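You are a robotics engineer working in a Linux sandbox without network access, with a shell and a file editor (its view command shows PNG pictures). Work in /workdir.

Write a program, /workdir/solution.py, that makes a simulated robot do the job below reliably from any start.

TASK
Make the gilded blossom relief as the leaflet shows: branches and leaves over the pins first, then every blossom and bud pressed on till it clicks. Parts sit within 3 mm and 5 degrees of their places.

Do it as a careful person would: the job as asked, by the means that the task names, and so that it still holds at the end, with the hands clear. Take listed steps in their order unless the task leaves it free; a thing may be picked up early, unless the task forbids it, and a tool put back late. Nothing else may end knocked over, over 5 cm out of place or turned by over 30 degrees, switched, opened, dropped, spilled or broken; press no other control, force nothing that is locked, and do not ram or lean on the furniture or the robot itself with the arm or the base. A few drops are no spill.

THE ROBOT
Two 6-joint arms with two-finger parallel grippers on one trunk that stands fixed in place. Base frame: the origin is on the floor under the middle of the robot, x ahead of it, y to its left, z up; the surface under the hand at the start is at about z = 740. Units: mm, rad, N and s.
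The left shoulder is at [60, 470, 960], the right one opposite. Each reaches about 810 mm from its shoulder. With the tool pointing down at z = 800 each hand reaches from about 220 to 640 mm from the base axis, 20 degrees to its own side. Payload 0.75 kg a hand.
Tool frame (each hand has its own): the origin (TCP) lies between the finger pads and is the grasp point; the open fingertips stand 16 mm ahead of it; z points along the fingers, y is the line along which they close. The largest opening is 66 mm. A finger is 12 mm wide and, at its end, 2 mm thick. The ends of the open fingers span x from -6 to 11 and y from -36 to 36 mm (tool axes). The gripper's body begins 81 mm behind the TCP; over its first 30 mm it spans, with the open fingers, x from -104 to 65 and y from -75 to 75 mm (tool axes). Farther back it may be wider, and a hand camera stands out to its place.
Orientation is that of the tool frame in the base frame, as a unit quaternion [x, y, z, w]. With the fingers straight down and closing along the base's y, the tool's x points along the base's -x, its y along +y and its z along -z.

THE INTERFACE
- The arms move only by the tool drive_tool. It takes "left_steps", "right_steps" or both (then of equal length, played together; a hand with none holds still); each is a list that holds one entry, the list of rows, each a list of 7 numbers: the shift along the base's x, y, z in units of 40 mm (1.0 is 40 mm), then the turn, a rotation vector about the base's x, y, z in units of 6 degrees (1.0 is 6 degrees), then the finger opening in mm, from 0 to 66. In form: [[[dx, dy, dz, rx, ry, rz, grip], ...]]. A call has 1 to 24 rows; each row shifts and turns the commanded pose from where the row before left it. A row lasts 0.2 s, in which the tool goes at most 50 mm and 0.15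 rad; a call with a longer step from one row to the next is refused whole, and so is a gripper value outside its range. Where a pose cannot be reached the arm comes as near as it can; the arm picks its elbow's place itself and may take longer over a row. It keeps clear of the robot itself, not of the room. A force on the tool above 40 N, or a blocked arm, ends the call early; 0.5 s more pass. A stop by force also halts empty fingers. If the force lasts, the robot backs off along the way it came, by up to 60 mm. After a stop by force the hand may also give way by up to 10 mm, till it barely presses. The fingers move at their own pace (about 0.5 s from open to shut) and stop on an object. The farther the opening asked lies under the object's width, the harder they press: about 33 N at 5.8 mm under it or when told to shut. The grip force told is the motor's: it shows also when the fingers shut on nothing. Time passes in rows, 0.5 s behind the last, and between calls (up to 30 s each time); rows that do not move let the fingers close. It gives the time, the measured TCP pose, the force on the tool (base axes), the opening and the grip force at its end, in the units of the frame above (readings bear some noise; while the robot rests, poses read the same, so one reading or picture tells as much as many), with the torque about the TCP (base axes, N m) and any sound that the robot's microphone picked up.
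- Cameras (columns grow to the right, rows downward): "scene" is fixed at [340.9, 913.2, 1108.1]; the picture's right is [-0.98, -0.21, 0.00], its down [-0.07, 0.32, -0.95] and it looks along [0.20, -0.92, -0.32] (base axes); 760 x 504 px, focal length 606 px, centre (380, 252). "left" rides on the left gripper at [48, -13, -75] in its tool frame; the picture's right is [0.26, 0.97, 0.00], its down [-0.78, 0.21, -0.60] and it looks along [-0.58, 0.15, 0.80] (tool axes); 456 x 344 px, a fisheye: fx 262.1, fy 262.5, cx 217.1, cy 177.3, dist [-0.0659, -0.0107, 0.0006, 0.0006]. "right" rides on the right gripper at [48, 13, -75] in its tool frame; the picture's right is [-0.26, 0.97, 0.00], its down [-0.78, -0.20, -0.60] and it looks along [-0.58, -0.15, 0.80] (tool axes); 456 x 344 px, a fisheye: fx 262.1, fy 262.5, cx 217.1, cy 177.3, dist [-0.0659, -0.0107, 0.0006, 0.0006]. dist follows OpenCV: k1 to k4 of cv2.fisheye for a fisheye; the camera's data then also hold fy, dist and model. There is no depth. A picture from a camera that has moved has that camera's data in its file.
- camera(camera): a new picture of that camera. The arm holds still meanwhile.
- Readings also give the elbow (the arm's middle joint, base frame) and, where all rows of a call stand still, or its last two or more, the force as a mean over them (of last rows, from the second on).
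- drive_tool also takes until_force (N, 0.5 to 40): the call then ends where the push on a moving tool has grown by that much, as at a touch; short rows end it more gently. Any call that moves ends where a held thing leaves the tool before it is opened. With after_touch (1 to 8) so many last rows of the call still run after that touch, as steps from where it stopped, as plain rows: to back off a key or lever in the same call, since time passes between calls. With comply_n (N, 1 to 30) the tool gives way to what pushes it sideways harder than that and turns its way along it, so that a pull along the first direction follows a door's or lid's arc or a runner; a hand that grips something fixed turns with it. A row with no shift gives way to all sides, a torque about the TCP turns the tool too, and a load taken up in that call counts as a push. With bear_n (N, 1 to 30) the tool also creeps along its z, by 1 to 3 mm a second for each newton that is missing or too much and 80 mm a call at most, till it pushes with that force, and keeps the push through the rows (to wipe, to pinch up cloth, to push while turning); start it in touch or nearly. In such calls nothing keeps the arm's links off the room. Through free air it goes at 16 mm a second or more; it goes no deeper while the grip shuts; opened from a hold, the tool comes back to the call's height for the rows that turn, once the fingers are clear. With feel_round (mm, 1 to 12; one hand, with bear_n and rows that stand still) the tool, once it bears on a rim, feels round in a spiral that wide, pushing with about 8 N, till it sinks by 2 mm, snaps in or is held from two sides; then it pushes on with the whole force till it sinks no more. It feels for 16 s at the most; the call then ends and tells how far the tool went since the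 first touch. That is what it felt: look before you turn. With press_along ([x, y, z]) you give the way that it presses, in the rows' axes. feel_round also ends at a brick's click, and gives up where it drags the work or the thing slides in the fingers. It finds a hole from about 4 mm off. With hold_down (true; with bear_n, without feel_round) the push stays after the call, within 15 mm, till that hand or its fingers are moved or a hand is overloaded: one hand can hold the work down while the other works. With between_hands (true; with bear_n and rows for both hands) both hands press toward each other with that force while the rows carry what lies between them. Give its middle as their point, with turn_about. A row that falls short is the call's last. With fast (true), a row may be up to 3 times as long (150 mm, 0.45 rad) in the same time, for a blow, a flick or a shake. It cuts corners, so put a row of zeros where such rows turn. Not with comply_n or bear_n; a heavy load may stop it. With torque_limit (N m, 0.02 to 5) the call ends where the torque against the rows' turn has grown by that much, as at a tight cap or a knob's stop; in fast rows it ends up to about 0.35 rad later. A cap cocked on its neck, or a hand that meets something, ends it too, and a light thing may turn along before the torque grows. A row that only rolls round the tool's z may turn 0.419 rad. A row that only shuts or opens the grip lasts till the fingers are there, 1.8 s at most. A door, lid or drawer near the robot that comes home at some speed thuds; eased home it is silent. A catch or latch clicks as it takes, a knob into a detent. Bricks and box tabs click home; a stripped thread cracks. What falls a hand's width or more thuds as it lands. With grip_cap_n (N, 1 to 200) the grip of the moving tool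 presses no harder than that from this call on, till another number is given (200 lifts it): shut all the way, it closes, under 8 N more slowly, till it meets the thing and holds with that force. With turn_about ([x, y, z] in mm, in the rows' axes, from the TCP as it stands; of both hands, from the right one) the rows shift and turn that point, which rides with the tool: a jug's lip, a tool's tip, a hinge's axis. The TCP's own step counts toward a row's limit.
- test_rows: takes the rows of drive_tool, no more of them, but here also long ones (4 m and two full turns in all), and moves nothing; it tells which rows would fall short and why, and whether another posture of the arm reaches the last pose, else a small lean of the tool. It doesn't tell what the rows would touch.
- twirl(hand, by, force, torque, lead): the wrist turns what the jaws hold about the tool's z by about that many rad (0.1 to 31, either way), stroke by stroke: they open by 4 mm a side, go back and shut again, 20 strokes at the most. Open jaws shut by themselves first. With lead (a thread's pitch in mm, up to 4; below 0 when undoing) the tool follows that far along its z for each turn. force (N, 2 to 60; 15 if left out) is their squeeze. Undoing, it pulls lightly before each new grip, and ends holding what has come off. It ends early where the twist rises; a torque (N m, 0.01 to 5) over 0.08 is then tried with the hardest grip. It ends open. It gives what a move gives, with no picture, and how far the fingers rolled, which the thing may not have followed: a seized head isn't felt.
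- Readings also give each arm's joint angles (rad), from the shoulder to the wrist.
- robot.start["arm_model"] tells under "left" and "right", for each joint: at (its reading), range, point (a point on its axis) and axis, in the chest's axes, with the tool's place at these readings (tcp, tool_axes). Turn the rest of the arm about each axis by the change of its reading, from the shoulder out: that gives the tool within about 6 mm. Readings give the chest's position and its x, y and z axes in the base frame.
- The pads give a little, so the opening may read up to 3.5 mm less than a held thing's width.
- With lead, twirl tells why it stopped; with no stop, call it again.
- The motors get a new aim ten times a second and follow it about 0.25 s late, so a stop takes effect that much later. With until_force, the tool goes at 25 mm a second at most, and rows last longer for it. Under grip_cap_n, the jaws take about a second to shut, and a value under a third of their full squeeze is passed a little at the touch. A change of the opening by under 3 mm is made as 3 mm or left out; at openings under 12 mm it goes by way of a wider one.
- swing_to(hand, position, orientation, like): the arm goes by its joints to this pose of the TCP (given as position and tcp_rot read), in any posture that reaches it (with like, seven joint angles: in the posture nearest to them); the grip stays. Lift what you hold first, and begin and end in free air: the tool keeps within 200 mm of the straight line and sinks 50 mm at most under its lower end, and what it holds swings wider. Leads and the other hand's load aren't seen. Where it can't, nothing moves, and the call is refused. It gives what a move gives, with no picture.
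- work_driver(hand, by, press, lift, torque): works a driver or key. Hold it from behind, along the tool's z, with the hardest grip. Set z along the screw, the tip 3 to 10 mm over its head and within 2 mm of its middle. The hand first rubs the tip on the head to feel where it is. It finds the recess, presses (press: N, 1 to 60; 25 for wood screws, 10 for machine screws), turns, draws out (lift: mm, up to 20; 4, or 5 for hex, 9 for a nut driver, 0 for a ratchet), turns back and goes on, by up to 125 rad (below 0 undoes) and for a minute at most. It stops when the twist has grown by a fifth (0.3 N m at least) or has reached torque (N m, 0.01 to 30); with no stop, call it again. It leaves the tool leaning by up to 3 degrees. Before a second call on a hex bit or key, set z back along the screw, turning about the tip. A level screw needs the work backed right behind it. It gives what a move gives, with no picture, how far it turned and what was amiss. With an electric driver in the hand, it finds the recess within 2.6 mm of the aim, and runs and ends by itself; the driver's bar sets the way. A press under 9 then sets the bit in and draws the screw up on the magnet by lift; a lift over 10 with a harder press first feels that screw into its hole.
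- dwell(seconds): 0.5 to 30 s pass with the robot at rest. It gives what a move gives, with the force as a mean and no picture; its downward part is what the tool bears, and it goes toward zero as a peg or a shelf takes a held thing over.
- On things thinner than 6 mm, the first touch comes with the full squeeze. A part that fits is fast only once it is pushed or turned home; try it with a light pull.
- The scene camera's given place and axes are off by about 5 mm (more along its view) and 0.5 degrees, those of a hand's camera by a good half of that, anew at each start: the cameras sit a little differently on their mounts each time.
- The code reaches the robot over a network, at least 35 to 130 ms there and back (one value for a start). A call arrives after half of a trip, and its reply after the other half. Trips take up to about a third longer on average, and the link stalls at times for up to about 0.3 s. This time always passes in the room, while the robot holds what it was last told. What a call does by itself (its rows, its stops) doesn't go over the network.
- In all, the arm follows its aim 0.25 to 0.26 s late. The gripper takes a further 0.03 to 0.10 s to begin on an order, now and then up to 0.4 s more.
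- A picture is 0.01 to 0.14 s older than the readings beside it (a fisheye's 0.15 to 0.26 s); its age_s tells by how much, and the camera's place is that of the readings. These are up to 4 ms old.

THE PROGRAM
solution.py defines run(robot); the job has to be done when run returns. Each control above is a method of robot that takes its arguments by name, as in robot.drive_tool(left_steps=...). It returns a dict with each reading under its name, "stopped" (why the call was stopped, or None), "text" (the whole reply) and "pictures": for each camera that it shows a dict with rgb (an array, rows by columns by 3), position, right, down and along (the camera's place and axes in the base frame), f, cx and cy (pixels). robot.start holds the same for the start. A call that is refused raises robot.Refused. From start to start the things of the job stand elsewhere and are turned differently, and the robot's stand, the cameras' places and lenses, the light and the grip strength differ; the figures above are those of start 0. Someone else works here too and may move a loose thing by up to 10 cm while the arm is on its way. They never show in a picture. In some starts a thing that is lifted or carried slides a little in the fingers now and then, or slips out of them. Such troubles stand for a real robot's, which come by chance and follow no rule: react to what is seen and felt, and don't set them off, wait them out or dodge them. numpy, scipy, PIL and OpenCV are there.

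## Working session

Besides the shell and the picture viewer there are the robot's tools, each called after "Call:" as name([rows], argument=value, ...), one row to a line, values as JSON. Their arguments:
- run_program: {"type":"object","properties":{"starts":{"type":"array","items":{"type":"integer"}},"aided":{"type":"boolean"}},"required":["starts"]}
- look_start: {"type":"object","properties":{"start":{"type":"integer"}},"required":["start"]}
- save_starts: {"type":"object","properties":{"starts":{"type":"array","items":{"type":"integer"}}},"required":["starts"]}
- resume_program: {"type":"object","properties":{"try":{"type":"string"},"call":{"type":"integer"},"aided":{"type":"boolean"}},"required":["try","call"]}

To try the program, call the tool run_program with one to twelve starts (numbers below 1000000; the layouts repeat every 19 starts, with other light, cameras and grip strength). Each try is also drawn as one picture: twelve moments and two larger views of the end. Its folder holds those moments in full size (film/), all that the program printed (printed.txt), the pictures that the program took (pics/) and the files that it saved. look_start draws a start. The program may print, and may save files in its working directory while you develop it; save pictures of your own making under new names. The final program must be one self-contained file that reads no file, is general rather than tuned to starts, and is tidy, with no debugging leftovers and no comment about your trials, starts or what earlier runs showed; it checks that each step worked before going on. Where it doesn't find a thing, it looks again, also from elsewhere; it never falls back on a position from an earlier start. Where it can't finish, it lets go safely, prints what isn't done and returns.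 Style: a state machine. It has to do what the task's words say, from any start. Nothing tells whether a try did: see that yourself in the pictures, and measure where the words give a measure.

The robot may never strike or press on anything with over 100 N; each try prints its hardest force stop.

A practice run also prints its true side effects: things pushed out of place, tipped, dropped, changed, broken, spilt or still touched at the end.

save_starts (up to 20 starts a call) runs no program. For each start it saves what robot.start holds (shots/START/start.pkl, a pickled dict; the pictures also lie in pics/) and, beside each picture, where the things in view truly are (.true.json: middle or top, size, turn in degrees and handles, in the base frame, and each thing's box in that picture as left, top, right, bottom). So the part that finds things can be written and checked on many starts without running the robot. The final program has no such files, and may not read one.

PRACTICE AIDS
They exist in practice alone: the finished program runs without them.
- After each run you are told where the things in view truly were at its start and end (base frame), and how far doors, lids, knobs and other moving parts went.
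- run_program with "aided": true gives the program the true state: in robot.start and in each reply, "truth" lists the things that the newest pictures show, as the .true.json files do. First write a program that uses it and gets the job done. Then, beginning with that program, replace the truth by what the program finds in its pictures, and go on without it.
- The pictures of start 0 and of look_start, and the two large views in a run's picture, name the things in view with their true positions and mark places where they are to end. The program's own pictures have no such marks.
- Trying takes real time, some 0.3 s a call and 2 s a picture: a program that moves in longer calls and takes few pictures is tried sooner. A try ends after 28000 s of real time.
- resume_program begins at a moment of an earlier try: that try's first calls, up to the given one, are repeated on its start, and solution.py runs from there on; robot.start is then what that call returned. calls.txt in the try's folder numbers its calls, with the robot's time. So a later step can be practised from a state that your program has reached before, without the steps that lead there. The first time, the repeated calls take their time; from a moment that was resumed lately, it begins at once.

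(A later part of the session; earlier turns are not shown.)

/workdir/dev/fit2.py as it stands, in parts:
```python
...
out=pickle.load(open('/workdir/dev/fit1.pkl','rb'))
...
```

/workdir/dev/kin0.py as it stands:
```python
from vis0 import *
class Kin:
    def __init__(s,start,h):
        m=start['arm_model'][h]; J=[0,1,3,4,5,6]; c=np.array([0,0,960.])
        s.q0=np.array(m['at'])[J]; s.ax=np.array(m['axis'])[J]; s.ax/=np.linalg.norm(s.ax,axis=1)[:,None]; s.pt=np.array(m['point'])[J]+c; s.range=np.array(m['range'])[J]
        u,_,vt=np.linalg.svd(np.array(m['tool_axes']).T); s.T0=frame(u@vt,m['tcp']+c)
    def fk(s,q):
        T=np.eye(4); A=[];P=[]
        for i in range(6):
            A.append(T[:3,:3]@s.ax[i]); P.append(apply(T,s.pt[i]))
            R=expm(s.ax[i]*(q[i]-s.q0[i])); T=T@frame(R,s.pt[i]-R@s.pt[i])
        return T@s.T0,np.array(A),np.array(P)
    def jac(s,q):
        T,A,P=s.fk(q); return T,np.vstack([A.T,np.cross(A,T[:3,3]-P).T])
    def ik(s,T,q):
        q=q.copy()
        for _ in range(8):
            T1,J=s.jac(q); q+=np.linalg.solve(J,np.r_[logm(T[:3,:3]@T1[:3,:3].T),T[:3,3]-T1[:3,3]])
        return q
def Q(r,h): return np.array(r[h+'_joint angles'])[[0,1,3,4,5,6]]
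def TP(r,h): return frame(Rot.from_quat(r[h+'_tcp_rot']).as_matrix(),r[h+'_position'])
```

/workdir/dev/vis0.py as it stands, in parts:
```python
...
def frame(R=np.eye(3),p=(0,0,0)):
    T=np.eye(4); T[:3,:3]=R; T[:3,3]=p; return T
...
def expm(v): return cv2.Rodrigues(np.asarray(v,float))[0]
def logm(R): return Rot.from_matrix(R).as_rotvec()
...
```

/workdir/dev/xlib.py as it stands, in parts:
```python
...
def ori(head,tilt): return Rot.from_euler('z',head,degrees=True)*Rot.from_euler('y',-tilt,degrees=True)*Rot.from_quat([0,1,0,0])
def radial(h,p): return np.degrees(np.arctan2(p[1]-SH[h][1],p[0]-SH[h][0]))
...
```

View /workdir/start0/pics/000_scene.png

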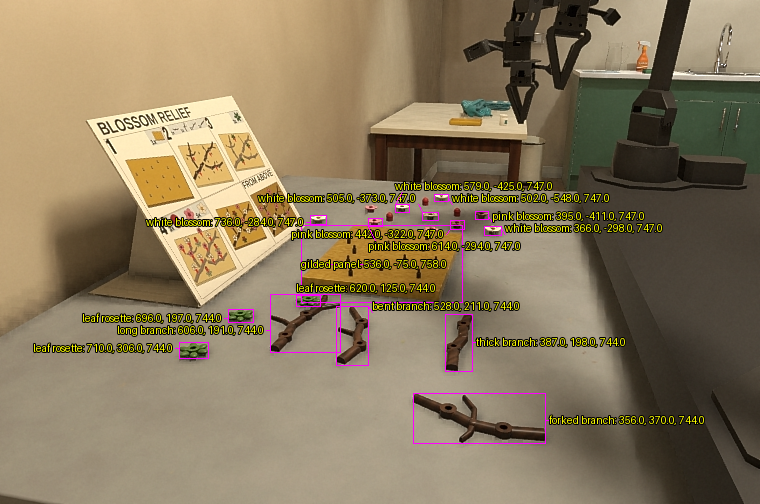

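View /workdir/dev/leaflet2.png

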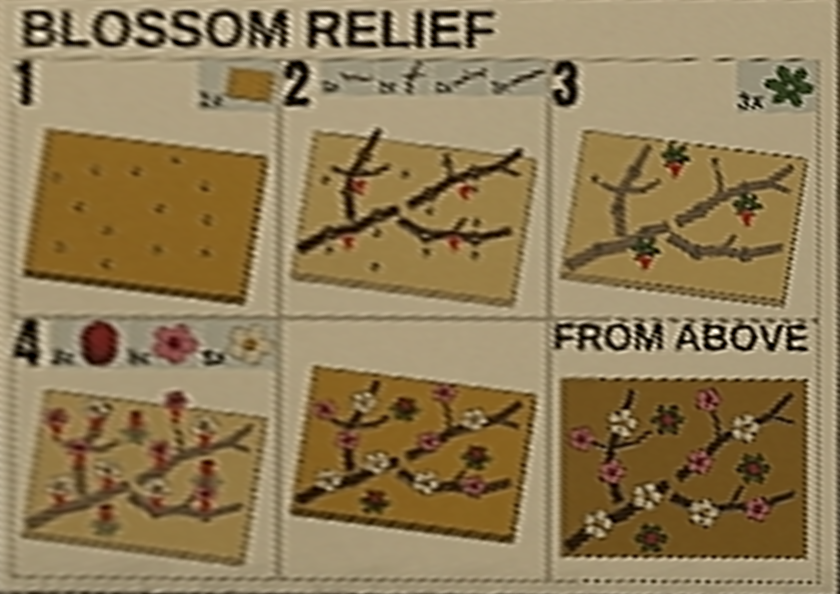

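```bash
cd /workdir && cat dev/ortho.py dev/geo.py | head -80; ls shots/0 shots/0/* | head -20; python3 -c "
import json
print(open('shots/0/pics/000_scene.true.json').read()[:1500])" 2>/dev/null || find shots/0
```

```text
import pickle
from vis1 import *; from mont import mont
D=pickle.load(open('data0.pkl','rb')); o=[]
for nm in ('thick branch','long branch','forked branch','bent branch'):
    c=[]
    for d in D:
        t=[t for t in d['truth'] if t['name']==nm][0]; T=inv(d['cam'])@flat(*t['centre'][:2],np.radians(t['yaw']))
        eye=inv(T)[:3,3]; p=Picture(d['d']); s=np.array(t['size'])/2
        uv=p.project(apply(T,np.array([[a*s[0],b*s[1],0] for a in(-1,1) for b in(-1,1)])))
        if (uv>-20).all() and (uv[:,0]<476).all() and uv[:,1].max()<170: c.append((np.hypot(*eye[:2])/eye[2],p,T))
    c.sort(key=lambda a:a[0]); _,p,T=c[0]; print(nm,inv(T)[:3,3])
    X,Y=np.meshgrid(np.arange(-85,85,.2),np.arange(80,-80,-.2)); uv=p.project(apply(T,np.stack([X,Y,X*0+4],-1))).astype('f4')
    im=cv2.remap(p.rgb[...,::-1].copy(),uv,None,cv2.INTER_CUBIC)
    for g in range(-80,81,20):
        for k in range(-80,81,20): cv2.drawMarker(im,((g+85)*5,(80-k)*5),(0,255,0),0,7)
        cv2.putText(im,str(g),((g+85)*5,795),0,.4,(0,255,0)); cv2.putText(im,str(g),(0,(80-g)*5),0,.4,(0,255,0))
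    o.append(im)
mont(o,cols=2,sc=1)
import cv2,numpy as np,json
def back(c,px,z):
    d=np.array(c['along'])+(px[0]-c['cx'])/c['f']*np.array(c['right'])+(px[1]-c['cy'])/c['f']*np.array(c['down'])
    p=np.array(c['position']); return p+d*(z-p[2])/d[2]
outs=[]
for i in [0,1,2,4,11,14]:
    c=json.load(open(f'shots/{i}/pics/000_scene.json')); im=cv2.imread(f'shots/{i}/pics/000_scene.png')
    X,Y=np.meshgrid(np.arange(1100,100,-2.),np.arange(700,-700,-2.),indexing='ij')
    P=np.stack([X,Y,X*0+740],-1)-c['position']
    z=P@c['along']; u=P@c['right']/z*c['f']+c['cx']; v=P@c['down']/z*c['f']+c['cy']
    o=cv2.remap(im,u.astype('f4'),v.astype('f4'),cv2.INTER_LINEAR)
    for x in range(200,1100,100): cv2.line(o,(0,(1100-x)//2),(12,(1100-x)//2),(0,255,0)); cv2.putText(o,str(x),(14,(1100-x)//2+4),0,.4,(0,255,0))
    for s in (470,-470):
        for r in (595,680,740): cv2.circle(o,((700-s)//2,(1100-60)//2),r//2,(255,255,0))
    outs.append(o)
cv2.imwrite('dev/a.png',np.vstack([np.hstack(outs[j*2:j*2+2]) for j in range(3)]))
shots/0/start.pkl

shots/0:
pics
start.pkl

shots/0/pics:
000_left.json
000_left.png
000_left.true.json
000_right.json
000_right.png
000_right.true.json
000_scene.json
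000_scene.png
000_scene.true.json
{"time_s": 0.0, "things": [{"name": "gilded panel", "centre": [536.0, -75.0, 758.0], "size": [300.0, 220.0, 36.0], "yaw": -91.0, "tilt": 0, "foot_top_z": [740.0, 776.0], "box": [301, 225, 462, 302]}, {"name": "thick branch", "centre": [387.0, 198.0, 744.0], "size": [132.0, 91.0, 9.0], "yaw": -126.0, "tilt": 0, "foot_top_z": [740.0, 749.0], "box": [445, 314, 472, 371]}, {"name": "long branch", "centre": [606.0, 191.0, 744.0], "size": [145.0, 112.0, 9.0], "yaw": -132.0, "tilt": 0, "foot_top_z": [740.0, 749.0], "box": [270, 294, 340, 352]}, {"name": "forked branch", "centre": [356.0, 370.0, 744.0], "size": [78.0, 143.0, 9.0], "yaw": -98.0, "tilt": 0, "foot_top_z": [740.0, 749.0], "box": [413, 393, 545, 443]}, {"name": "bent branch", "centre": [528.0, 211.0, 744.0], "size": [154.0, 44.0, 9.0], "yaw": -83.0, "tilt": 0, "foot_top_z": [740.0, 749.0], "box": [336, 306, 368, 365]}, {"name": "leaf rosette", "centre": [620.0, 125.0, 744.0], "size": [37.0, 37.0, 8.0], "yaw": -111.0, "tilt": 0, "foot_top_z": [740.0, 749.0], "box": [296, 295, 320, 306]}, {"name": "leaf rosette", "centre": [696.0, 197.0, 744.0], "size": [37.0, 37.0, 8.0], "yaw": -66.0, "tilt": 0, "foot_top_z": [740.0, 748.0], "box": [228, 309, 253, 322]}, {"name": "leaf rosette", "centre": [710.0, 306.0, 744.0], "size": [37.0, 37.0, 8.0], "yaw": 0.0, "tilt": 0, "foot_top_z": [740.0, 748.0], "box": [179, 342, 208, 358]}, {"name": "white blossom", "centre": [366.0, -298.0, 747.0], "size": [33.0, 34.0, 14.0], "yaw": -85.0, "ti
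```

```bash
cd /workdir && cat > solution.py <<'EOF'
import sys; sys.path.insert(0,'/workdir/dev')
from xlib import *
from kin0 import *
def run(robot):
    h='right'; K=Kin(robot.start,h); st=dict(robot.start); log=[]
    S=dict(cmd=TP(st,h),q=Q(st,h))
    def play(Ts,tag,grip=66,**k):
        rows=[]
        for T in Ts:
            rows.append([float(v) for v in np.r_[(T[:3,3]-S['cmd'][:3,3])/40,np.degrees(logm(T[:3,:3]@S['cmd'][:3,:3].T))/6,grip]]); S['cmd']=T
            S['q']=K.ik(T,S['q'])
        r=robot.drive_tool(**{h+'_steps':[rows]},**k); r={k:v for k,v in r.items() if k not in('truth','pictures')}
        log.append((tag,S['q'].copy(),S['cmd'].copy(),r))
        q=K.ik(TP(r,h),Q(r,h))
        print(tag,r['clock'],'e',(S['q']-Q(r,h))*1000,'p',(S['cmd'][:3,3]-r[h+'_position']),'F',r[h+'_wrist_force'],r[h+'_ft_torque'],r['stopped'] or '')
        return r
    def line(T,n):
        A=S['cmd']; rv=logm(T[:3,:3]@A[:3,:3].T)
        return [frame(expm(rv*t)@A[:3,:3],A[:3,3]+(T[:3,3]-A[:3,3])*t) for t in np.arange(1,n+1)/n]
    try:
      for p,tilt in (([380,-30,830],15),([420,-380,830],0)):
        T=frame(ori(radial(h,p),tilt).as_matrix(),p); play(line(T,16),'go')
        for i in range(3): play([T],'wait')
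        play([T]*24,'wait'); play([T]*24,'wait')
        q0=S['q'].copy(); u=np.array([1,1,1,3,3,3])*.001
        for a in list(range(3,25,3))+list(range(21,-25,-3))+list(range(-21,25,3))+[0]:
            play([K.fk(q0+u*a)[0]],'ramp%d'%a)
        for s in (1,-1):
            play([K.fk(q0+u*s*25)[0]]*2,'off')
            play([K.fk(q0+u*a*(-1)**i)[0] for i,a in enumerate(np.linspace(16,0,24))],'dither1')
            play([K.fk(q0+u*s*25)[0]]*2,'off')
            play([K.fk(q0+u*a*(-1)**(i//2))[0] for i,a in enumerate(np.linspace(16,0,24))],'dither2')
    finally: pickle.dump((robot.start['arm_model'],log),open('log.pkl','wb'))
EOF
```

```text
(no output)
```

Call:
run_program(starts=[4], aided=true)

```text
start 4: the program crashed; ended at 52 s after 47 calls; force stops 0; side effects: none; picture: runs/006_start4/film.png
truly, at the start (base frame, mm): gilded panel middle [496.0, 16.0, 758.0], turned -96.0 degrees; thick branch middle [407.0, 276.0, 744.0], turned -118.0 degrees; long branch middle [623.0, 295.0, 744.0], turned -136.0 degrees; forked branch middle [408.0, 445.0, 744.0], turned -94.0 degrees; bent branch middle [582.0, 341.0, 744.0], turned -101.0 degrees; leaf rosette middle [660.0, 167.0, 744.0], turned -67.0 degrees; leaf rosette middle [675.0, 239.0, 744.0], turned -73.0 degrees; leaf rosette middle [709.0, 382.0, 744.0], turned -25.0 degrees; white blossom middle [449.0, -183.0, 747.0], turned -91.0 degrees; white blossom middle [512.0, -266.0, 747.0], turned -64.0 degrees; white blossom middle [656.0, -364.0, 747.0], turned -33.0 degrees; white blossom middle [329.0, -276.0, 747.0], turned 10.0 degrees; white blossom middle [574.0, -262.0, 747.0], turned 33.0 degrees; pink blossom middle [449.0, -246.0, 747.0], turned 36.0 degrees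; pink blossom middle [562.0, -341.0, 747.0], turned 79.0 degrees; pink blossom middle [647.0, -185.0, 747.0], turned 128.0 degrees
truly, at the end (base frame, mm): gilded panel middle [496.0, 16.0, 758.0], turned -96.0 degrees; thick branch middle [407.0, 276.0, 744.0], turned -118.0 degrees; long branch middle [623.0, 295.0, 744.0], turned -136.0 degrees; forked branch middle [408.0, 445.0, 744.0], turned -94.0 degrees; bent branch middle [582.0, 341.0, 744.0], turned -101.0 degrees; leaf rosette middle [660.0, 167.0, 744.0], turned -67.0 degrees; leaf rosette middle [675.0, 239.0, 744.0], turned -73.0 degrees; leaf rosette middle [709.0, 382.0, 744.0], turned -25.0 degrees; white blossom middle [449.0, -183.0, 747.0], turned -91.0 degrees; white blossom middle [512.0, -266.0, 747.0], turned -64.0 degrees; white blossom middle [656.0, -364.0, 747.0], turned -33.0 degrees; white blossom middle [329.0, -276.0, 747.0], turned 10.0 degrees; white blossom middle [574.0, -262.0, 747.0], turned 33.0 degrees; pink blossom middle [449.0, -246.0, 747.0], turned 36.0 degrees; pink blossom middle [562.0, -341.0, 747.0], turned 79.0 degrees; pink blossom middle [647.0, -185.0, 747.0], turned 128.0 degrees
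17  5.98 11.39] F [1.5, 3.0, -2.8] [0.13, -0.16, 0.02] 
ramp-15 40.6 e [ 12.05 -10.32 -12.83 -17.    15.64  27.35] p [-1.76  5.31  9.34] F [4.2, 5.1, -2.3] [0.07, -0.11, 0.08] 
ramp-12 41.4 e [ 12.05  -7.32  -9.83 -17.     6.64  26.35] p [-1.68  5.12  6.94] F [1.2, 2.6, -1.6] [0.09, -0.13, 0.0] 
ramp-9 42.2 e [ 11.05  -4.32 -10.83 -15.    12.64  26.35] p [-2.33  4.    5.2 ] F [2.6, 3.8, -1.3] [0.03, -0.14, 0.02] 
ramp-6 43.2 e [ 9.05 -1.32 -9.83 -9.   10.64 21.35] p [-2.1   3.25  2.91] F [2.3, 2.5, -0.3] [0.12, -0.16, 0.04] 
ramp-3 44.0 e [ 10.05   1.68 -13.83 -16.    11.64  21.35] p [-2.19  3.89  2.58] F [1.5, 2.4, 0.6] [0.13, -0.12, 0.02] 
ramp0 44.8 e [  8.05   4.68 -15.83 -12.    14.64  18.35] p [-1.6  3.2  1.3] F [2.3, 2.9, 0.1] [0.04, -0.13, 0.05] 
ramp3 45.7 e [  6.05   7.68 -14.83  -7.     4.64  15.35] p [-0.33  4.09  0.18] F [-1.2, -1.5, -0.6] [0.11, -0.14, 0.07] 
ramp6 46.5 e [  7.05  10.68 -12.83 -10.    10.64  14.35] p [-1.29  1.86 -2.48] F [0.8, 0.3, 0.9] [0.11, -0.15, 0.05] 
ramp9 47.4 e [  5.05  13.68 -15.83  -6.    13.64  10.35] p [-1.16  1.6  -3.18] F [-0.8, -0.1, 1.2] [0.14, -0.16, 0.05] 
ramp12 48.3 e [  6.05  14.68 -19.83  -8.    14.64  11.35] p [-1.15  2.72 -3.23] F [-2.4, -2.8, 2.2] [0.06, -0.14, 0.01] 
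ramp15 49.2 e [  9.05  12.68 -16.83  -6.    12.64  14.35] p [-2.65  3.12 -2.21] F [-1.4, -2.0, 1.6] [0.04, -0.09, 0.03] 
ramp18 50.2 e [ 11.05   8.68 -13.83 -12.     2.64  18.35] p [-1.17  3.81 -1.34] F [-1.9, -2.8, 0.9] [-0.03, -0.07, -0.01] 
ramp21 51.1 e [ 10.05  10.68 -10.83  -7.     8.64  17.35] p [-3.31  2.67 -2.41] F [-1.8, -1.9, 1.3] [0.12, -0.17, 0.04] 
ramp24 51.9 e [ 10.05  13.68 -15.83  -5.    13.64  12.35] p [-2.75  2.91 -2.52] F [0.5, 1.5, 0.8] [0.06, -0.17, 0.04] 
Traceback (most recent call last):
  File "solution.py", line 27, in run
    play([K.fk(q0+u*a)[0]],'ramp%d'%a)
    ~~~~^^^^^^^^^^^^^^^^^^^^^^^^^^^^^^
  File "solution.py", line 12, in play
    r=robot.drive_tool(**{h+'_steps':[rows]},**k); r={k:v for k,v in r.items() if k not in('truth','pictures')}
Refused: row 1 steps farther than a row can; nothing moved
```

```bash
cd /workdir && cat runs/006_start4/printed.txt | cut -c1-170 | head -40
```

```text
go 3.8 e [  7.05  18.68 -32.83 -12.     9.64   4.35] p [ 2.5  7.  -0.1] F [-3.7, -4.7, 1.2] [-0.17, 0.09, -0.01] 
wait 4.7 e [  7.05  18.68 -32.83 -12.    11.64   4.35] p [ 2.1  6.4 -0.3] F [-3.6, -5.1, 2.2] [-0.14, 0.1, -0.02] 
wait 5.5 e [  7.05  16.68 -31.83 -12.    11.64   4.35] p [ 2.   6.3 -0.4] F [-3.7, -6.1, 2.2] [-0.06, 0.03, 0.02] 
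wait 6.5 e [  7.05  16.68 -29.83 -14.    11.64  11.35] p [ 1.8  5.5 -0.5] F [-5.7, -5.9, 0.6] [0.1, -0.14, 0.03] 
wait 11.9 e [  7.05  15.68 -24.83 -16.     7.64  13.35] p [ 1.7  4.7 -1. ] F [-3.7, -4.1, 0.7] [0.05, -0.1, -0.01] 
wait 17.4 e [  7.05  13.68 -22.83 -17.     6.64  13.35] p [ 1.5  4.4 -0.8] F [-3.3, -2.6, 1.1] [0.06, -0.11, 0.0] 
ramp3 18.2 e [ 10.05  16.68 -19.83 -14.    15.64  13.35] p [-1.53  2.59 -3.72] F [-0.3, -1.3, 1.9] [0.04, -0.08, 0.07] 
ramp6 19.0 e [  6.05  14.68 -16.83  -6.    11.64  10.35] p [-0.99  2.56 -3.18] F [-1.6, -2.9, 1.4] [0.08, -0.19, 0.07] 
ramp9 20.1 e [  9.05  13.68 -13.83 -13.    12.64  17.35] p [-1.86  1.9  -3.88] F [-0.7, 0.2, 1.3] [0.15, -0.08, -0.03] 
ramp12 20.9 e [  6.05  11.68 -10.83  -6.     7.64  12.35] p [-1.75  2.32 -2.83] F [-1.0, -1.7, 1.5] [0.14, -0.12, 0.03] 
ramp15 21.7 e [  9.05  12.68  -9.83 -13.     9.64  16.35] p [-2.75  1.32 -4.31] F [0.4, 0.4, 0.7] [0.14, -0.18, 0.0] 
ramp18 22.6 e [ 9.05 10.68 -6.83 -7.    9.64 15.35] p [-3.57  1.31 -3.74] F [0.7, 0.9, 1.7] [0.08, -0.09, 0.05] 
ramp21 23.4 e [  8.05  10.68 -10.83 -10.     6.64  15.35] p [-1.81  1.97 -3.31] F [-2.2, -2.7, 3.0] [0.13, -0.19, 0.01] 
ramp24 24.2 e [  8.05  13.68 -12.83  -8.    11.64  15.35] p [-2.55  1.91 -3.92] F [0.4, -1.0, 1.9] [0.1, -0.14, 0.05] 
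ramp21 25.1 e [  5.05  10.68 -17.83 -14.     4.64   8.35] p [ 1.39  3.37 -0.91] F [-3.3, -4.4, 1.6] [0.1, 0.01, -0.06] 
ramp18 25.9 e [  2.05   7.68 -20.83 -12.     6.64   2.35] p [2.93 3.31 1.46] F [0.0, -1.1, 0.2] [-0.1, 0.17, -0.04] 
ramp15 26.7 e [ -0.95   4.68 -19.83 -11.     0.64   2.35] p [5.05 3.82 3.09] F [-2.2, -3.0, 1.3] [-0.11, 0.16, -0.04] 
ramp12 27.5 e [ -0.95   1.68 -20.83 -11.     0.64   0.35] p [6.05 4.62 5.57] F [-2.2, -2.7, -1.5] [-0.05, 0.1, -0.02] 
ramp9 28.3 e [  2.05  -1.32 -23.83 -15.     6.64   5.35] p [5.54 4.8  7.52] F [-1.4, 0.1, -0.8] [-0.13, 0.13, -0.05] 
ramp6 29.2 e [ -0.95  -4.32 -19.83 -10.     3.64   1.35] p [5.41 4.36 7.92] F [-0.4, 0.0, -0.9] [-0.09, 0.12, -0.06] 
ramp3 30.0 e [  3.05  -7.32 -17.83 -14.     4.64  10.35] p [4.27 4.99 9.38] F [0.7, 0.8, -1.3] [-0.11, 0.17, -0.03] 
ramp0 30.8 e [  5.05  -9.32 -18.83 -17.     2.64  13.35] p [ 4.2  6.  10.9] F [0.8, 1.7, -1.3] [-0.11, 0.12, -0.07] 
ramp-3 31.7 e [  5.05 -12.32 -20.83 -19.     5.64  14.35] p [ 4.71  6.29 12.98] F [0.9, 2.8, -2.5] [-0.12, 0.14, -0.03] 
ramp-6 32.5 e [  6.05 -15.32 -19.83 -23.     0.64  16.35] p [ 5.1   6.45 14.11] F [0.9, 0.0, -2.8] [-0.07, 0.13, -0.03] 
ramp-9 33.3 e [  3.05 -18.32 -20.83 -17.     3.64  12.35] p [ 5.77  6.3  16.  ] F [2.1, 2.4, -3.5] [-0.12, 0.12, -0.05] 
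ramp-12 34.3 e [  7.05 -19.32 -20.83 -20.     3.64  17.35] p [ 4.92  7.12 16.94] F [2.1, 3.4, -3.5] [-0.1, 0.15, -0.02] 
ramp-15 35.4 e [  5.05 -20.32 -19.83 -21.     3.64  19.35] p [ 5.24  7.11 18.04] F [1.5, 1.3, -3.7] [-0.03, 0.13, 0.0] 
ramp-18 36.2 e [  6.05 -18.32 -21.83 -23.     6.64  22.35] p [ 4.33  6.48 16.79] F [2.6, 5.6, -3.2] [-0.13, 0.09, -0.01] 
ramp-21 37.0 e [  5.05 -19.32 -18.83 -19.     4.64  20.35] p [ 4.9   6.13 17.6 ] F [1.7, 3.7, -2.8] [-0.1, 0.15, -0.06] 
ramp-24 37.9 e [  5.05 -21.32 -20.83 -27.     2.64  25.35] p [ 5.54  6.55 18.26] F [1.6, 0.7, -3.8] [-0.03, -0.01, 0.05] 
ramp-21 38.7 e [ 10.05 -18.32 -15.83 -21.    11.64  30.35] p [ 1.    5.33 14.1 ] F [4.7, 6.4, -2.5] [-0.11, 0.03, 0.0] 
ramp-18 39.6 e [ 13.05 -13.32 -12.83 -17.     9.64  25.35] p [-1.17  5.98 11.39] F [1.5, 3.0, -2.8] [0.13, -0.16, 0.02] 
ramp-15 40.6 e [ 12.05 -10.32 -12.83 -17.    15.64  27.35] p [-1.76  5.31  9.34] F [4.2, 5.1, -2.3] [0.07, -0.11, 0.08] 
ramp-12 41.4 e [ 12.05  -7.32  -9.83 -17.     6.64  26.35] p [-1.68  5.12  6.94] F [1.2, 2.6, -1.6] [0.09, -0.13, 0.0] 
ramp-9 42.2 e [ 11.05  -4.32 -10.83 -15.    12.64  26.35] p [-2.33  4.    5.2 ] F [2.6, 3.8, -1.3] [0.03, -0.14, 0.02] 
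ramp-6 43.2 e [ 9.05 -1.32 -9.83 -9.   10.64 21.35] p [-2.1   3.25  2.91] F [2.3, 2.5, -0.3] [0.12, -0.16, 0.04] 
ramp-3 44.0 e [ 10.05   1.68 -13.83 -16.    11.64  21.35] p [-2.19  3.89  2.58] F [1.5, 2.4, 0.6] [0.13, -0.12, 0.02] 
ramp0 44.8 e [  8.05   4.68 -15.83 -12.    14.64  18.35] p [-1.6  3.2  1.3] F [2.3, 2.9, 0.1] [0.04, -0.13, 0.05] 
ramp3 45.7 e [  6.05   7.68 -14.83  -7.     4.64  15.35] p [-0.33  4.09  0.18] F [-1.2, -1.5, -0.6] [0.11, -0.14, 0.07] 
ramp6 46.5 e [  7.05  10.68 -12.83 -10.    10.64  14.35] p [-1.29  1.86 -2.48] F [0.8, 0.3, 0.9] [0.11, -0.15, 0.05] 
```

```bash
cd /workdir/dev && cat > t1.py <<'EOF'
import pickle
from kin0 import *
np.set_printoptions(precision=1,suppress=True,linewidth=180)
am,L=pickle.load(open('../runs/006_start4/log.pkl','rb')); K=Kin({'arm_model':am},'right'); h='right'
print(np.round(K.ax,3).tolist(),K.pt,K.range)
q0=L[5][1]; print(np.round(q0,3).tolist())
for tag,qc,T,r in L:
    q=Q(r,h); T1=TP(r,h); F=K.fk(q)[0]; _,J=K.jac(q); J=J.copy(); J[3:]/=1000
    tau=J.T@np.r_[r[h+'_ft_torque'],r[h+'_wrist_force']]
    print(tag.ljust(8),(qc-q0)*1000,(q-q0)*1000,'ik',(K.ik(T1,q)-q0)*1000,'rot',logm(T[:3,:3]@T1[:3,:3].T)*1000,'tau',tau*10)
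print(r['text'])
EOF
python3 t1.py
```

```text
[[0.0, 0.0, 1.0], [-0.473, 0.881, 0.0], [-0.473, 0.881, 0.0], [0.869, 0.467, -0.165], [-0.473, 0.881, 0.001], [-0.013, -0.006, -1.0]] [[  60.  -470.   912. ]
 [  60.  -470.   960. ]
 [ 175.1 -408.1 1236.5]
 [ 348.8 -314.7 1203.5]
 [ 435.7 -268.  1187. ]
 [ 434.3 -268.6 1082.2]] [[-3.1  3.1]
 [-1.8  1.2]
 [ 0.   3.1]
 [-3.1  3.1]
 [-1.8  2.2]
 [-3.1  3.1]]
[0.942, 0.644, 1.417, -0.0, 0.82, -0.001]
go       [-0.  0.  0.  0. -0. -0.] [ -7.  -18.7  32.8  12.   -9.6  -4.3] ik [ -6.7 -18.7  33.2  10.4  -8.3  -3.6] rot [  0.1 -10.3   8.2] tau [ 1.   3.2 18.4  0.  12.8  0. ]
wait     [-0.  0.  0. -0. -0. -0.] [ -7.  -18.7  32.8  12.  -11.6  -4.3] ik [ -7.  -18.2  32.   11.7 -10.3  -4.7] rot [-2.5 -9.4  8.1] tau [-0.8 -2.  15.9 -0.1 12.6  0.2]
wait     [-0.  0.  0.  0. -0. -0.] [ -7.  -16.7  31.8  12.  -11.6  -4.3] ik [ -6.7 -18.8  33.1  10.4 -12.5  -3.6] rot [-3.4 -7.6  8.2] tau [-3.1 -1.9 17.8 -1.2 13.3 -0.2]
wait     [-0.  0. -0.  0.  0. -0.] [ -7.  -16.7  29.8  14.  -11.6 -11.3] ik [ -6.3 -16.8  29.   11.2 -10.7  -9.1] rot [-3.2 -6.9  2.9] tau [ 6.3  5.7 23.9  0.9 13.8 -0.4]
wait     [ 0. -0.  0.  0. -0. -0.] [ -7.  -15.7  24.8  16.   -7.6 -13.3] ik [ -6.6 -15.1  23.8  14.9  -6.2 -11.6] rot [-4.1 -9.6  2.5] tau [ 3.   2.3 15.3  0.3  9.3 -0. ]
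wait     [0. 0. 0. 0. 0. 0.] [ -7.  -13.7  22.8  17.   -6.6 -13.3] ik [ -7.4 -14.   22.7  18.   -7.  -16. ] rot [ -5.6 -10.4   0.5] tau [ 6.1 -1.8  9.   1.1  6.1 -0.1]
ramp3    [3. 3. 3. 9. 9. 9.] [ -7.  -13.7  22.8  23.   -6.6  -4.3] ik [ -5.4 -13.5  22.3  21.3  -7.   -4.2] rot [-15.2   1.9   1.7] tau [-2.1 -9.5 -2.7 -1.4  0.6 -0.8]
ramp6    [ 6.  6.  6. 18. 18. 18.] [-0.  -8.7 22.8 24.   6.4  7.7] ik [-0.2 -8.4 22.3 25.3  7.3  8.6] rot [-9.6  1.9  0.8] tau [-1.4 -4.9  5.  -1.9  3.9 -1. ]
ramp9    [ 9.  9.  9. 27. 27. 27.] [-0.  -4.7 22.8 40.  14.4  9.7] ik [ 0.3 -5.3 23.3 40.9 14.8  7.2] rot [-14.8   1.3  -3.5] tau [ 3.4 -8.3 -4.8  1.4 -1.8  0.3]
ramp12   [12. 12. 12. 36. 36. 36.] [ 6.   0.3 22.8 42.  28.4 23.7] ik [ 4.9  0.9 23.3 42.8 29.  23.4] rot [-7.8  1.6 -1.6] tau [-0.5 -7.1  0.3 -0.5  1.4 -0.4]
ramp15   [15. 15. 15. 45. 45. 45.] [ 6.   2.3 24.8 58.  35.4 28.7] ik [ 6.2  2.4 24.3 56.3 35.8 30.4] rot [-14.6   2.    0.5] tau [-0.5 -6.7 -6.2 -0.6 -3.6 -0.2]
ramp18   [18. 18. 18. 54. 54. 54.] [ 9.   7.3 24.8 61.  44.4 38.7] ik [ 8.8  7.5 25.3 62.1 44.4 38.7] rot [-13.3   4.5  -1.3] tau [  0.1 -11.7 -10.2  -0.4  -4.   -0.6]
ramp21   [21. 21. 21. 63. 63. 63.] [13.  10.3 31.8 73.  56.4 47.7] ik [13.4 10.1 29.9 72.1 59.  50.3] rot [-8.7 -0.8 -0.1] tau [  1.7 -12.7   1.2  -0.3   3.7  -0.3]
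ramp24   [24. 24. 24. 72. 72. 72.] [16.  10.3 36.8 80.  60.4 56.7] ik [15.9  9.3 38.5 79.5 58.7 57.3] rot [-13.9   5.2  -1.8] tau [ -4.1 -10.6  -5.   -2.   -1.1  -0.7]
ramp21   [21. 21. 21. 63. 63. 63.] [16.  10.3 38.8 77.  58.4 54.7] ik [15.2 10.  38.6 77.7 58.9 55. ] rot [ -4.7 -10.4   5.6] tau [ 0.9 -0.8 13.9  1.   9.6  0.7]
ramp18   [18. 18. 18. 54. 54. 54.] [16.  10.3 38.8 66.  47.4 51.7] ik [15.4  9.9 38.8 66.7 46.  50.3] rot [ -2.1 -10.8   5.8] tau [-3.6  2.1  4.4 -0.1  3.5  0.6]
ramp15   [15. 15. 15. 45. 45. 45.] [16.  10.3 34.8 56.  44.4 42.7] ik [15.8  9.7 35.3 54.9 44.  44.3] rot [  6.6 -14.8   3.4] tau [ 0.3  0.5 11.   0.8  8.7  0.6]
ramp12   [12. 12. 12. 36. 36. 36.] [13.  10.3 32.8 47.  35.4 35.7] ik [13.1 10.1 34.4 47.2 35.  34.2] rot [ 10.5 -18.9   2.8] tau [ 1.3 14.  17.5  0.7  8.4  0.3]
ramp9    [ 9.  9.  9. 27. 27. 27.] [ 7.  10.3 32.8 42.  20.4 21.7] ik [ 8.4  9.8 33.8 41.  19.3 23. ] rot [  8.  -19.4   3.9] tau [5.9 7.1 6.8 2.2 3.6 0.6]
ramp6    [ 6.  6.  6. 18. 18. 18.] [ 7.  10.3 25.8 28.  14.4 16.7] ik [ 6.6 10.  25.5 28.5 15.3 15.2] rot [ 11.9 -19.    1.9] tau [1.1 6.5 4.9 1.1 2.3 0.7]
ramp3    [3. 3. 3. 9. 9. 9.] [-0.  10.3 20.8 23.   4.4 -1.3] ik [ 0.3 10.1 21.8 22.6  4.8 -2.1] rot [ 12.  -20.2  -1.4] tau [-0.8  7.3  2.2  0.6  0.4  0.5]
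ramp0    [ 0. -0.  0. -0. -0.  0.] [ -5.    9.3  18.8  17.   -2.6 -13.3] ik [-4.5  9.6 18.5 15.5 -1.2 -9.8] rot [ 15.1 -24.9   2.4] tau [ 1.2  6.  -0.7  1.1 -1.4  0.8]
ramp-3   [-3. -3. -3. -9. -9. -9.] [ -8.    9.3  17.8  10.  -14.6 -23.3] ik [ -7.7   8.5  19.3   9.3 -15.3 -23.9] rot [ 15.  -26.2  -0.8] tau [ 4.7 11.4  0.   1.9 -2.4  0.4]
ramp-6   [ -6.  -6.  -6. -18. -18. -18.] [-12.    9.3  13.8   5.  -18.6 -34.3] ik [-10.8   8.3  14.    2.1 -19.8 -30.7] rot [ 17.7 -30.8   2.1] tau [-4.2 15.8  8.2 -0.4  1.7  0.5]
ramp-9   [ -9.  -9.  -9. -27. -27. -27.] [-12.    9.3  11.8 -10.  -30.6 -39.3] ik [-12.    8.4  11.5  -9.1 -30.1 -41.4] rot [ 21.1 -30.2  -2.4] tau [-1.8 16.4  1.9  0.1 -2.6  0.5]
ramp-12  [-12. -12. -12. -36. -36. -36.] [-19.    7.3   8.8 -16.  -39.6 -53.3] ik [-18.1   6.2   9.9 -14.4 -40.9 -54.2] rot [ 20.2 -32.2  -1.3] tau [ 2.  15.5 -0.6  1.2 -4.   0.3]
ramp-15  [-15. -15. -15. -45. -45. -45.] [-20.    5.3   4.8 -24.  -48.6 -64.3] ik [-20.4   5.7   5.  -24.3 -46.9 -63.2] rot [ 23.7 -33.8  -2.4] tau [-2.2 18.9  6.5  0.3 -0.5  0.2]
ramp-18  [-18. -18. -18. -54. -54. -54.] [-24.    0.3   3.8 -31.  -60.6 -76.3] ik [-24.9   0.3   2.8 -29.8 -60.6 -78. ] rot [ 18.  -31.   -4.9] tau [ 7.6 11.6 -8.   1.8 -7.9  0. ]
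ramp-21  [-21. -21. -21. -63. -63. -63.] [-26.   -1.7  -2.2 -44.  -67.6 -83.3] ik [-25.4  -1.   -1.6 -43.8 -67.6 -82.6] rot [ 22.  -30.   -5.6] tau [ 4.7 12.4 -2.1  2.1 -4.   0.7]
ramp-24  [-24. -24. -24. -72. -72. -72.] [-29.   -2.7  -3.2 -45.  -74.6 -97.3] ik [-29.5  -3.9  -3.7 -46.4 -73.8 -95. ] rot [ 22.3 -35.8  -4.8] tau [-4.1 19.6  7.8 -1.4 -0.1 -0.6]
ramp-21  [-21. -21. -21. -63. -63. -63.] [-31.   -2.7  -5.2 -42.  -74.6 -93.3] ik [-30.4  -4.2  -5.  -42.9 -75.6 -93.6] rot [ 12.3 -19.  -10.9] tau [  1.6   5.4 -16.6  -0.2 -12.2  -0.2]
ramp-18  [-18. -18. -18. -54. -54. -54.] [-31.   -4.7  -5.2 -37.  -63.6 -79.3] ik [-30.2  -4.9  -3.8 -37.9 -65.6 -77.6] rot [  8.9 -15.3  -3.2] tau [ 4.   9.6 -3.5  0.4 -6.4 -0.3]
ramp-15  [-15. -15. -15. -45. -45. -45.] [-27.   -4.7  -2.2 -28.  -60.6 -72.3] ik [-27.   -5.7   0.6 -30.6 -61.4 -68.8] rot [ 4.  -9.7 -4.5] tau [ -0.2   3.5 -15.3  -1.1 -12.2  -0.9]
ramp-12  [-12. -12. -12. -36. -36. -36.] [-24.   -4.7  -2.2 -19.  -42.6 -62.3] ik [-23.8  -5.7  -0.  -21.1 -44.8 -60.6] rot [  4.5 -10.5  -5. ] tau [ 3.5  3.9 -5.5  0.4 -5.9 -0.1]
ramp-9   [ -9.  -9.  -9. -27. -27. -27.] [-20.   -4.7   1.8 -12.  -39.6 -53.3] ik [-21.   -5.6   3.8 -10.3 -42.1 -57.1] rot [-2.3 -5.6 -9.2] tau [  1.5   0.3 -12.1  -0.6  -9.1  -0.5]
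ramp-6   [ -6.  -6.  -6. -18. -18. -18.] [-15.   -4.7   3.8  -9.  -28.6 -39.3] ik [-15.5  -5.9   4.9  -6.9 -30.  -40.9] rot [-2.6 -2.2 -7.4] tau [ -1.4  -4.6 -12.2  -1.2  -8.2  -0.5]
ramp-3   [-3. -3. -3. -9. -9. -9.] [-13.   -4.7  10.8   7.  -20.6 -30.3] ik [-15.2  -4.5   9.6   9.  -20.4 -33. ] rot [-5.8 -7.3 -2.4] tau [  1.5  -8.7 -13.1   0.1  -7.5  -0.3]
ramp0    [ 0. -0.  0. -0. -0.  0.] [ -8.   -4.7  15.8  12.  -14.6 -18.3] ik [ -9.1  -5.1  15.4  12.1 -14.7 -18.8] rot [-7.1 -1.9 -3.2] tau [ -0.2  -6.5 -13.9  -1.1  -8.3  -0.7]
ramp3    [3. 3. 3. 9. 9. 9.] [-3.  -4.7 17.8 16.   4.4 -6.3] ik [-4.1 -5.2 18.7 17.1  3.5 -6.7] rot [-0.5 -3.7 -4.2] tau [ 1.2  4.1  6.6 -0.7  2.3 -0.8]
ramp6    [ 6.  6.  6. 18. 18. 18.] [-1.  -4.7 18.8 28.   7.4  3.7] ik [-0.7 -5.4 19.8 28.3  6.   3.6] rot [-11.3   1.4  -2.1] tau [-2.1 -7.6 -7.  -1.4 -3.6 -0.7]
ramp9    [ 9.  9.  9. 27. 27. 27.] [ 4.  -4.7 24.8 33.  13.4 16.7] ik [ 3.7 -4.7 24.7 33.7 12.6 16.6] rot [-12.2   4.7  -1.2] tau [ 3.7 -7.7 -3.9  0.2 -1.5 -0.6]
ramp12   [12. 12. 12. 36. 36. 36.] [ 6.  -2.7 31.8 44.  21.4 24.7] ik [ 5.6 -4.2 32.  42.5 20.8 25.9] rot [-11.5   4.2   0.2] tau [ 2.  -7.8  4.7 -0.3  5.  -0.3]
ramp15   [15. 15. 15. 45. 45. 45.] [ 6.   2.3 31.8 51.  32.4 30.7] ik [ 5.9  3.9 28.8 51.  34.5 31.2] rot [-8.2  2.9 -1. ] tau [ 0.3 -5.8  2.8 -0.6  3.3 -0.4]
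ramp18   [18. 18. 18. 54. 54. 54.] [ 7.   9.3 31.8 66.  51.4 35.7] ik [ 7.7  8.6 30.9 68.8 51.3 32.9] rot [-5.3 -7.3 -2.9] tau [-0.2  0.1  9.  -0.8  6.2 -0. ]
ramp21   [21. 21. 21. 63. 63. 63.] [11.  10.3 31.8 70.  54.4 45.7] ik [11.5 11.2 31.5 68.3 53.8 47.7] rot [-8.6  3.9 -2.4] tau [ 2.6 -4.9  3.3 -0.3  2.8 -0.6]
ramp24   [24. 24. 24. 72. 72. 72.] [14.  10.3 39.8 77.  58.4 59.7] ik [15.4 11.6 39.  76.1 59.5 61.4] rot [-9.4  4.8  1. ] tau [ 2.6 -7.9 -9.1 -0.2 -4.7 -0.6]
clock: 51.9
left_position: [348.2, 50.9, 1018.7]
left_tcp_rot: [0.002, 1.0, 0.01, -0.005]
left_wrist_force: [-0.4, -0.1, -0.7]
left_ft_torque: [-0.01, 0.03, 0.0]
left_width: 66.0
left_grip_force: 0.1
left_joint angles: [0.969, 0.588, 0.0, 0.843, -0.002, 1.733, 0.963]
left_elbow: [181.9, 292.1, 1177.1]
right_position: [348.4, -40.0, 810.0]
right_tcp_rot: [-0.412, 0.908, 0.064, 0.051]
right_wrist_force: [0.5, 1.5, 0.8]
right_ft_torque: [0.06, -0.17, 0.04]
right_width: 66.0
right_grip_force: 0.0
right_joint angles: [0.956, 0.654, 0.0, 1.457, 0.077, 0.878, 0.059]
right_elbow: [192.0, -281.9, 1161.8]
right joints allow a turn about the tool's z of: [2.967, -3.142]
chest position: [-0.2, 0.0, 960.0]
chest axes: [[1.0, 0.0, 0.0], [0.0, 1.0, 0.0], [0.0, 0.0, 1.0]]
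```

```bash
cd /workdir/dev && python3 fit2.py 2>&1 | grep -E "005|  joint " | cut -c1-230; cat > t1.py <<'EOF'
import pickle
from kin0 import *
from scipy.optimize import least_squares
np.set_printoptions(precision=1,suppress=True,linewidth=180)
am,L=pickle.load(open('../runs/006_start4/log.pkl','rb')); K=Kin({'arm_model':am},'right'); h='right'
st=pickle.load(open('../shots/4/start.pkl','rb'))
def track(dq):
    q=Q(st,h); T=K.fk(q+dq)[0]; prev=TP(st,h); out=[]
    for tag,qc,C,r in L:
        T=frame(C[:3,:3]@prev[:3,:3].T@T[:3,:3],T[:3,3]+C[:3,3]-prev[:3,3]); prev=C
        out.append(K.ik(T,qc+dq)-dq-Q(r,h))
    return np.array(out)*1000
def res(x):
    e=track(x); R=[]
    for sl in (slice(8,14),slice(17,30),slice(33,46)):
        R.append((e[sl]-e[sl].mean(0))[:,[0,2,3,4,5]].ravel())
    return np.r_[np.concatenate(R),x/[.005,.005,.005,.05,.05,.05]]
s=least_squares(res,np.zeros(6)); print(np.degrees(s.x),res(s.x).std(),res(s.x*0).std())
for l,e in zip(L,track(s.x)): print(l[0].ljust(8),e)
p=st['pictures']['right']; print({k:v for k,v in p.items() if k!='rgb'})
EOF
python3 t1.py
```

```text
005_start4 right fk err [0.63 0.6  0.8 ]
  joint rms [0.14 0.05 0.11 0.48 0.61 0.44] pan [-0.77 -1.95 -0.03] dq [ 0.23  0.74 -0.63 -1.88  1.73  0.86] cam [-0.16 -0.24 -0.15] [ 0.9  -0.75 -4.3 ] sag [0. 0. 0. 0.] rot [0. 0. 0. 0. 0. 0.]
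005_start4 left fk err [0.63 0.74 0.54]
  joint rms [0.08 0.06 0.06 0.34 0.43 0.28] pan [ 2.46 -5.16 -0.13] dq [-0.67 -0.4   0.04  3.5  -1.58  2.57] cam [-0.12  0.06  0.02] [ 0.64 -1.11 -0.5 ] sag [0. 0. 0. 0.] rot [0. 0. 0. 0. 0. 0.]
005_start6 right fk err [0.86 0.56 0.69]
  joint rms [0.12 0.2  0.24 0.24 0.43 0.65] pan [ 0.08  0.11 -0.34] dq [ 0.13 -0.    0.12 -0.2  -0.39 -4.11] cam [-0.5  -0.37 -0.26] [-1.44  4.54  0.92] sag [0. 0. 0. 0.] rot [0. 0. 0. 0. 0. 0.]
005_start6 left fk err [0.54 0.54 0.69]
  joint rms [0.06 0.07 0.04 0.31 0.35 0.18] pan [ 1.7  -0.74 -0.4 ] dq [-0.18 -0.2   0.1   0.77 -0.83  1.59] cam [-0.01  0.01 -0.02] [ 0.44 -0.34 -1.16] sag [0. 0. 0. 0.] rot [0. 0. 0. 0. 0. 0.]
[ 1.  -0.2  0.  -1.  -2.9  0. ] 2.579411538160426 3.636674042729173
go       [-15.8  27.1 -34.9  25.3   4.  -35.5]
wait     [-15.8  27.1 -34.9  25.3   6.  -35.5]
wait     [-15.8  25.1 -33.9  25.3   6.  -35.5]
wait     [-15.8  25.1 -31.9  23.3   6.  -28.5]
wait     [-15.8  24.1 -26.9  21.3   2.  -26.5]
wait     [-15.8  22.1 -24.9  20.3   1.  -26.5]
ramp3    [-12.5  24.7 -21.6  22.2  10.  -25.3]
ramp6    [-16.3  22.2 -18.3  29.1   6.1 -27.3]
ramp9    [-13.   20.8 -15.   21.1   7.2 -19.2]
ramp12   [-15.7  18.4 -11.8  27.    2.3 -23.2]
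ramp15   [-12.5  18.9 -10.5  19.1   4.4 -18.1]
ramp18   [-12.2  16.5  -7.3  24.1   4.5 -18.2]
ramp21   [-13.   16.1 -11.1  20.1   1.6 -17.2]
ramp24   [-12.7  18.7 -12.9  21.2   6.8 -16.3]
ramp21   [-16.   16.1 -18.1  16.1  -0.4 -24.2]
ramp18   [-19.2  13.5 -21.3  19.1   1.5 -31.2]
ramp15   [-22.5  10.9 -20.5  21.1  -4.6 -32.1]
ramp12   [-22.7   8.4 -21.8  22.   -4.7 -35.2]
ramp9    [-20.    5.8 -25.   19.1   1.2 -31.2]
ramp6    [-23.3   3.2 -21.3  25.1  -1.9 -36.3]
ramp3    [-19.5   0.7 -19.6  22.2  -1.  -28.3]
ramp0    [-17.8  -0.9 -20.9  20.3  -3.  -26.5]
ramp-3   [-18.1  -3.5 -23.2  19.4  -0.  -26.6]
ramp-6   [-17.3  -6.  -22.6  16.6  -5.  -25.8]
ramp-9   [-20.6  -8.6 -24.   23.7  -2.  -31. ]
ramp-12  [-16.9  -9.1 -24.4  22.   -2.  -27.2]
ramp-15  [-19.2  -9.7 -23.8  22.2  -2.  -26.5]
ramp-18  [-18.4  -7.2 -26.2  21.5   1.1 -24.8]
ramp-21  [-19.7  -7.7 -23.7  26.8  -0.8 -28.2]
ramp-24  [-20.   -9.3 -26.1  20.2  -2.7 -24.6]
ramp-21  [-14.7  -6.7 -20.7  24.8   6.2 -18.2]
ramp-18  [-11.4  -2.2 -17.2  27.5   4.1 -21.8]
ramp-15  [-12.2   0.3 -16.8  26.2  10.  -18.5]
ramp-12  [-11.9   2.9 -13.4  25.    1.  -18.2]
ramp-9   [-12.6   5.4 -14.   25.7   7.  -17. ]
ramp-6   [-14.3   8.  -12.6  30.6   5.  -20.8]
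ramp-3   [-13.1  10.5 -16.2  22.4   6.  -19.6]
ramp0    [-14.8  13.1 -17.9  25.3   9.  -21.5]
ramp3    [-16.5  15.7 -16.6  29.2  -1.  -23.3]
ramp6    [-15.3  18.2 -14.3  25.1   5.1 -23.3]
ramp9    [-17.   20.8 -17.   28.1   8.2 -26.2]
ramp12   [-15.7  21.4 -20.8  25.    9.3 -24.2]
ramp15   [-12.5  18.9 -17.5  26.1   7.4 -20.1]
ramp18   [-10.2  14.5 -14.3  19.1  -2.5 -15.2]
ramp21   [-11.   16.1 -11.1  23.1   3.6 -15.2]
ramp24   [-10.7  18.7 -15.9  24.2   8.8 -19.3]
{'position': array([ 386.3, -256.2, 1062. ]), 'right': array([ 0.3,  1. , -0. ]), 'down': array([ 0.8, -0.2,  0.6]), 'along': array([ 0.6, -0.2, -0.8]), 'f': 262.1, 'cx': 217.1, 'cy': 177.3, 'fy': 262.5, 'dist': array([-0.1, -0. ,  0. ,  0. ]), 'model': 'fisheye', 'age_s': 0.192}
```

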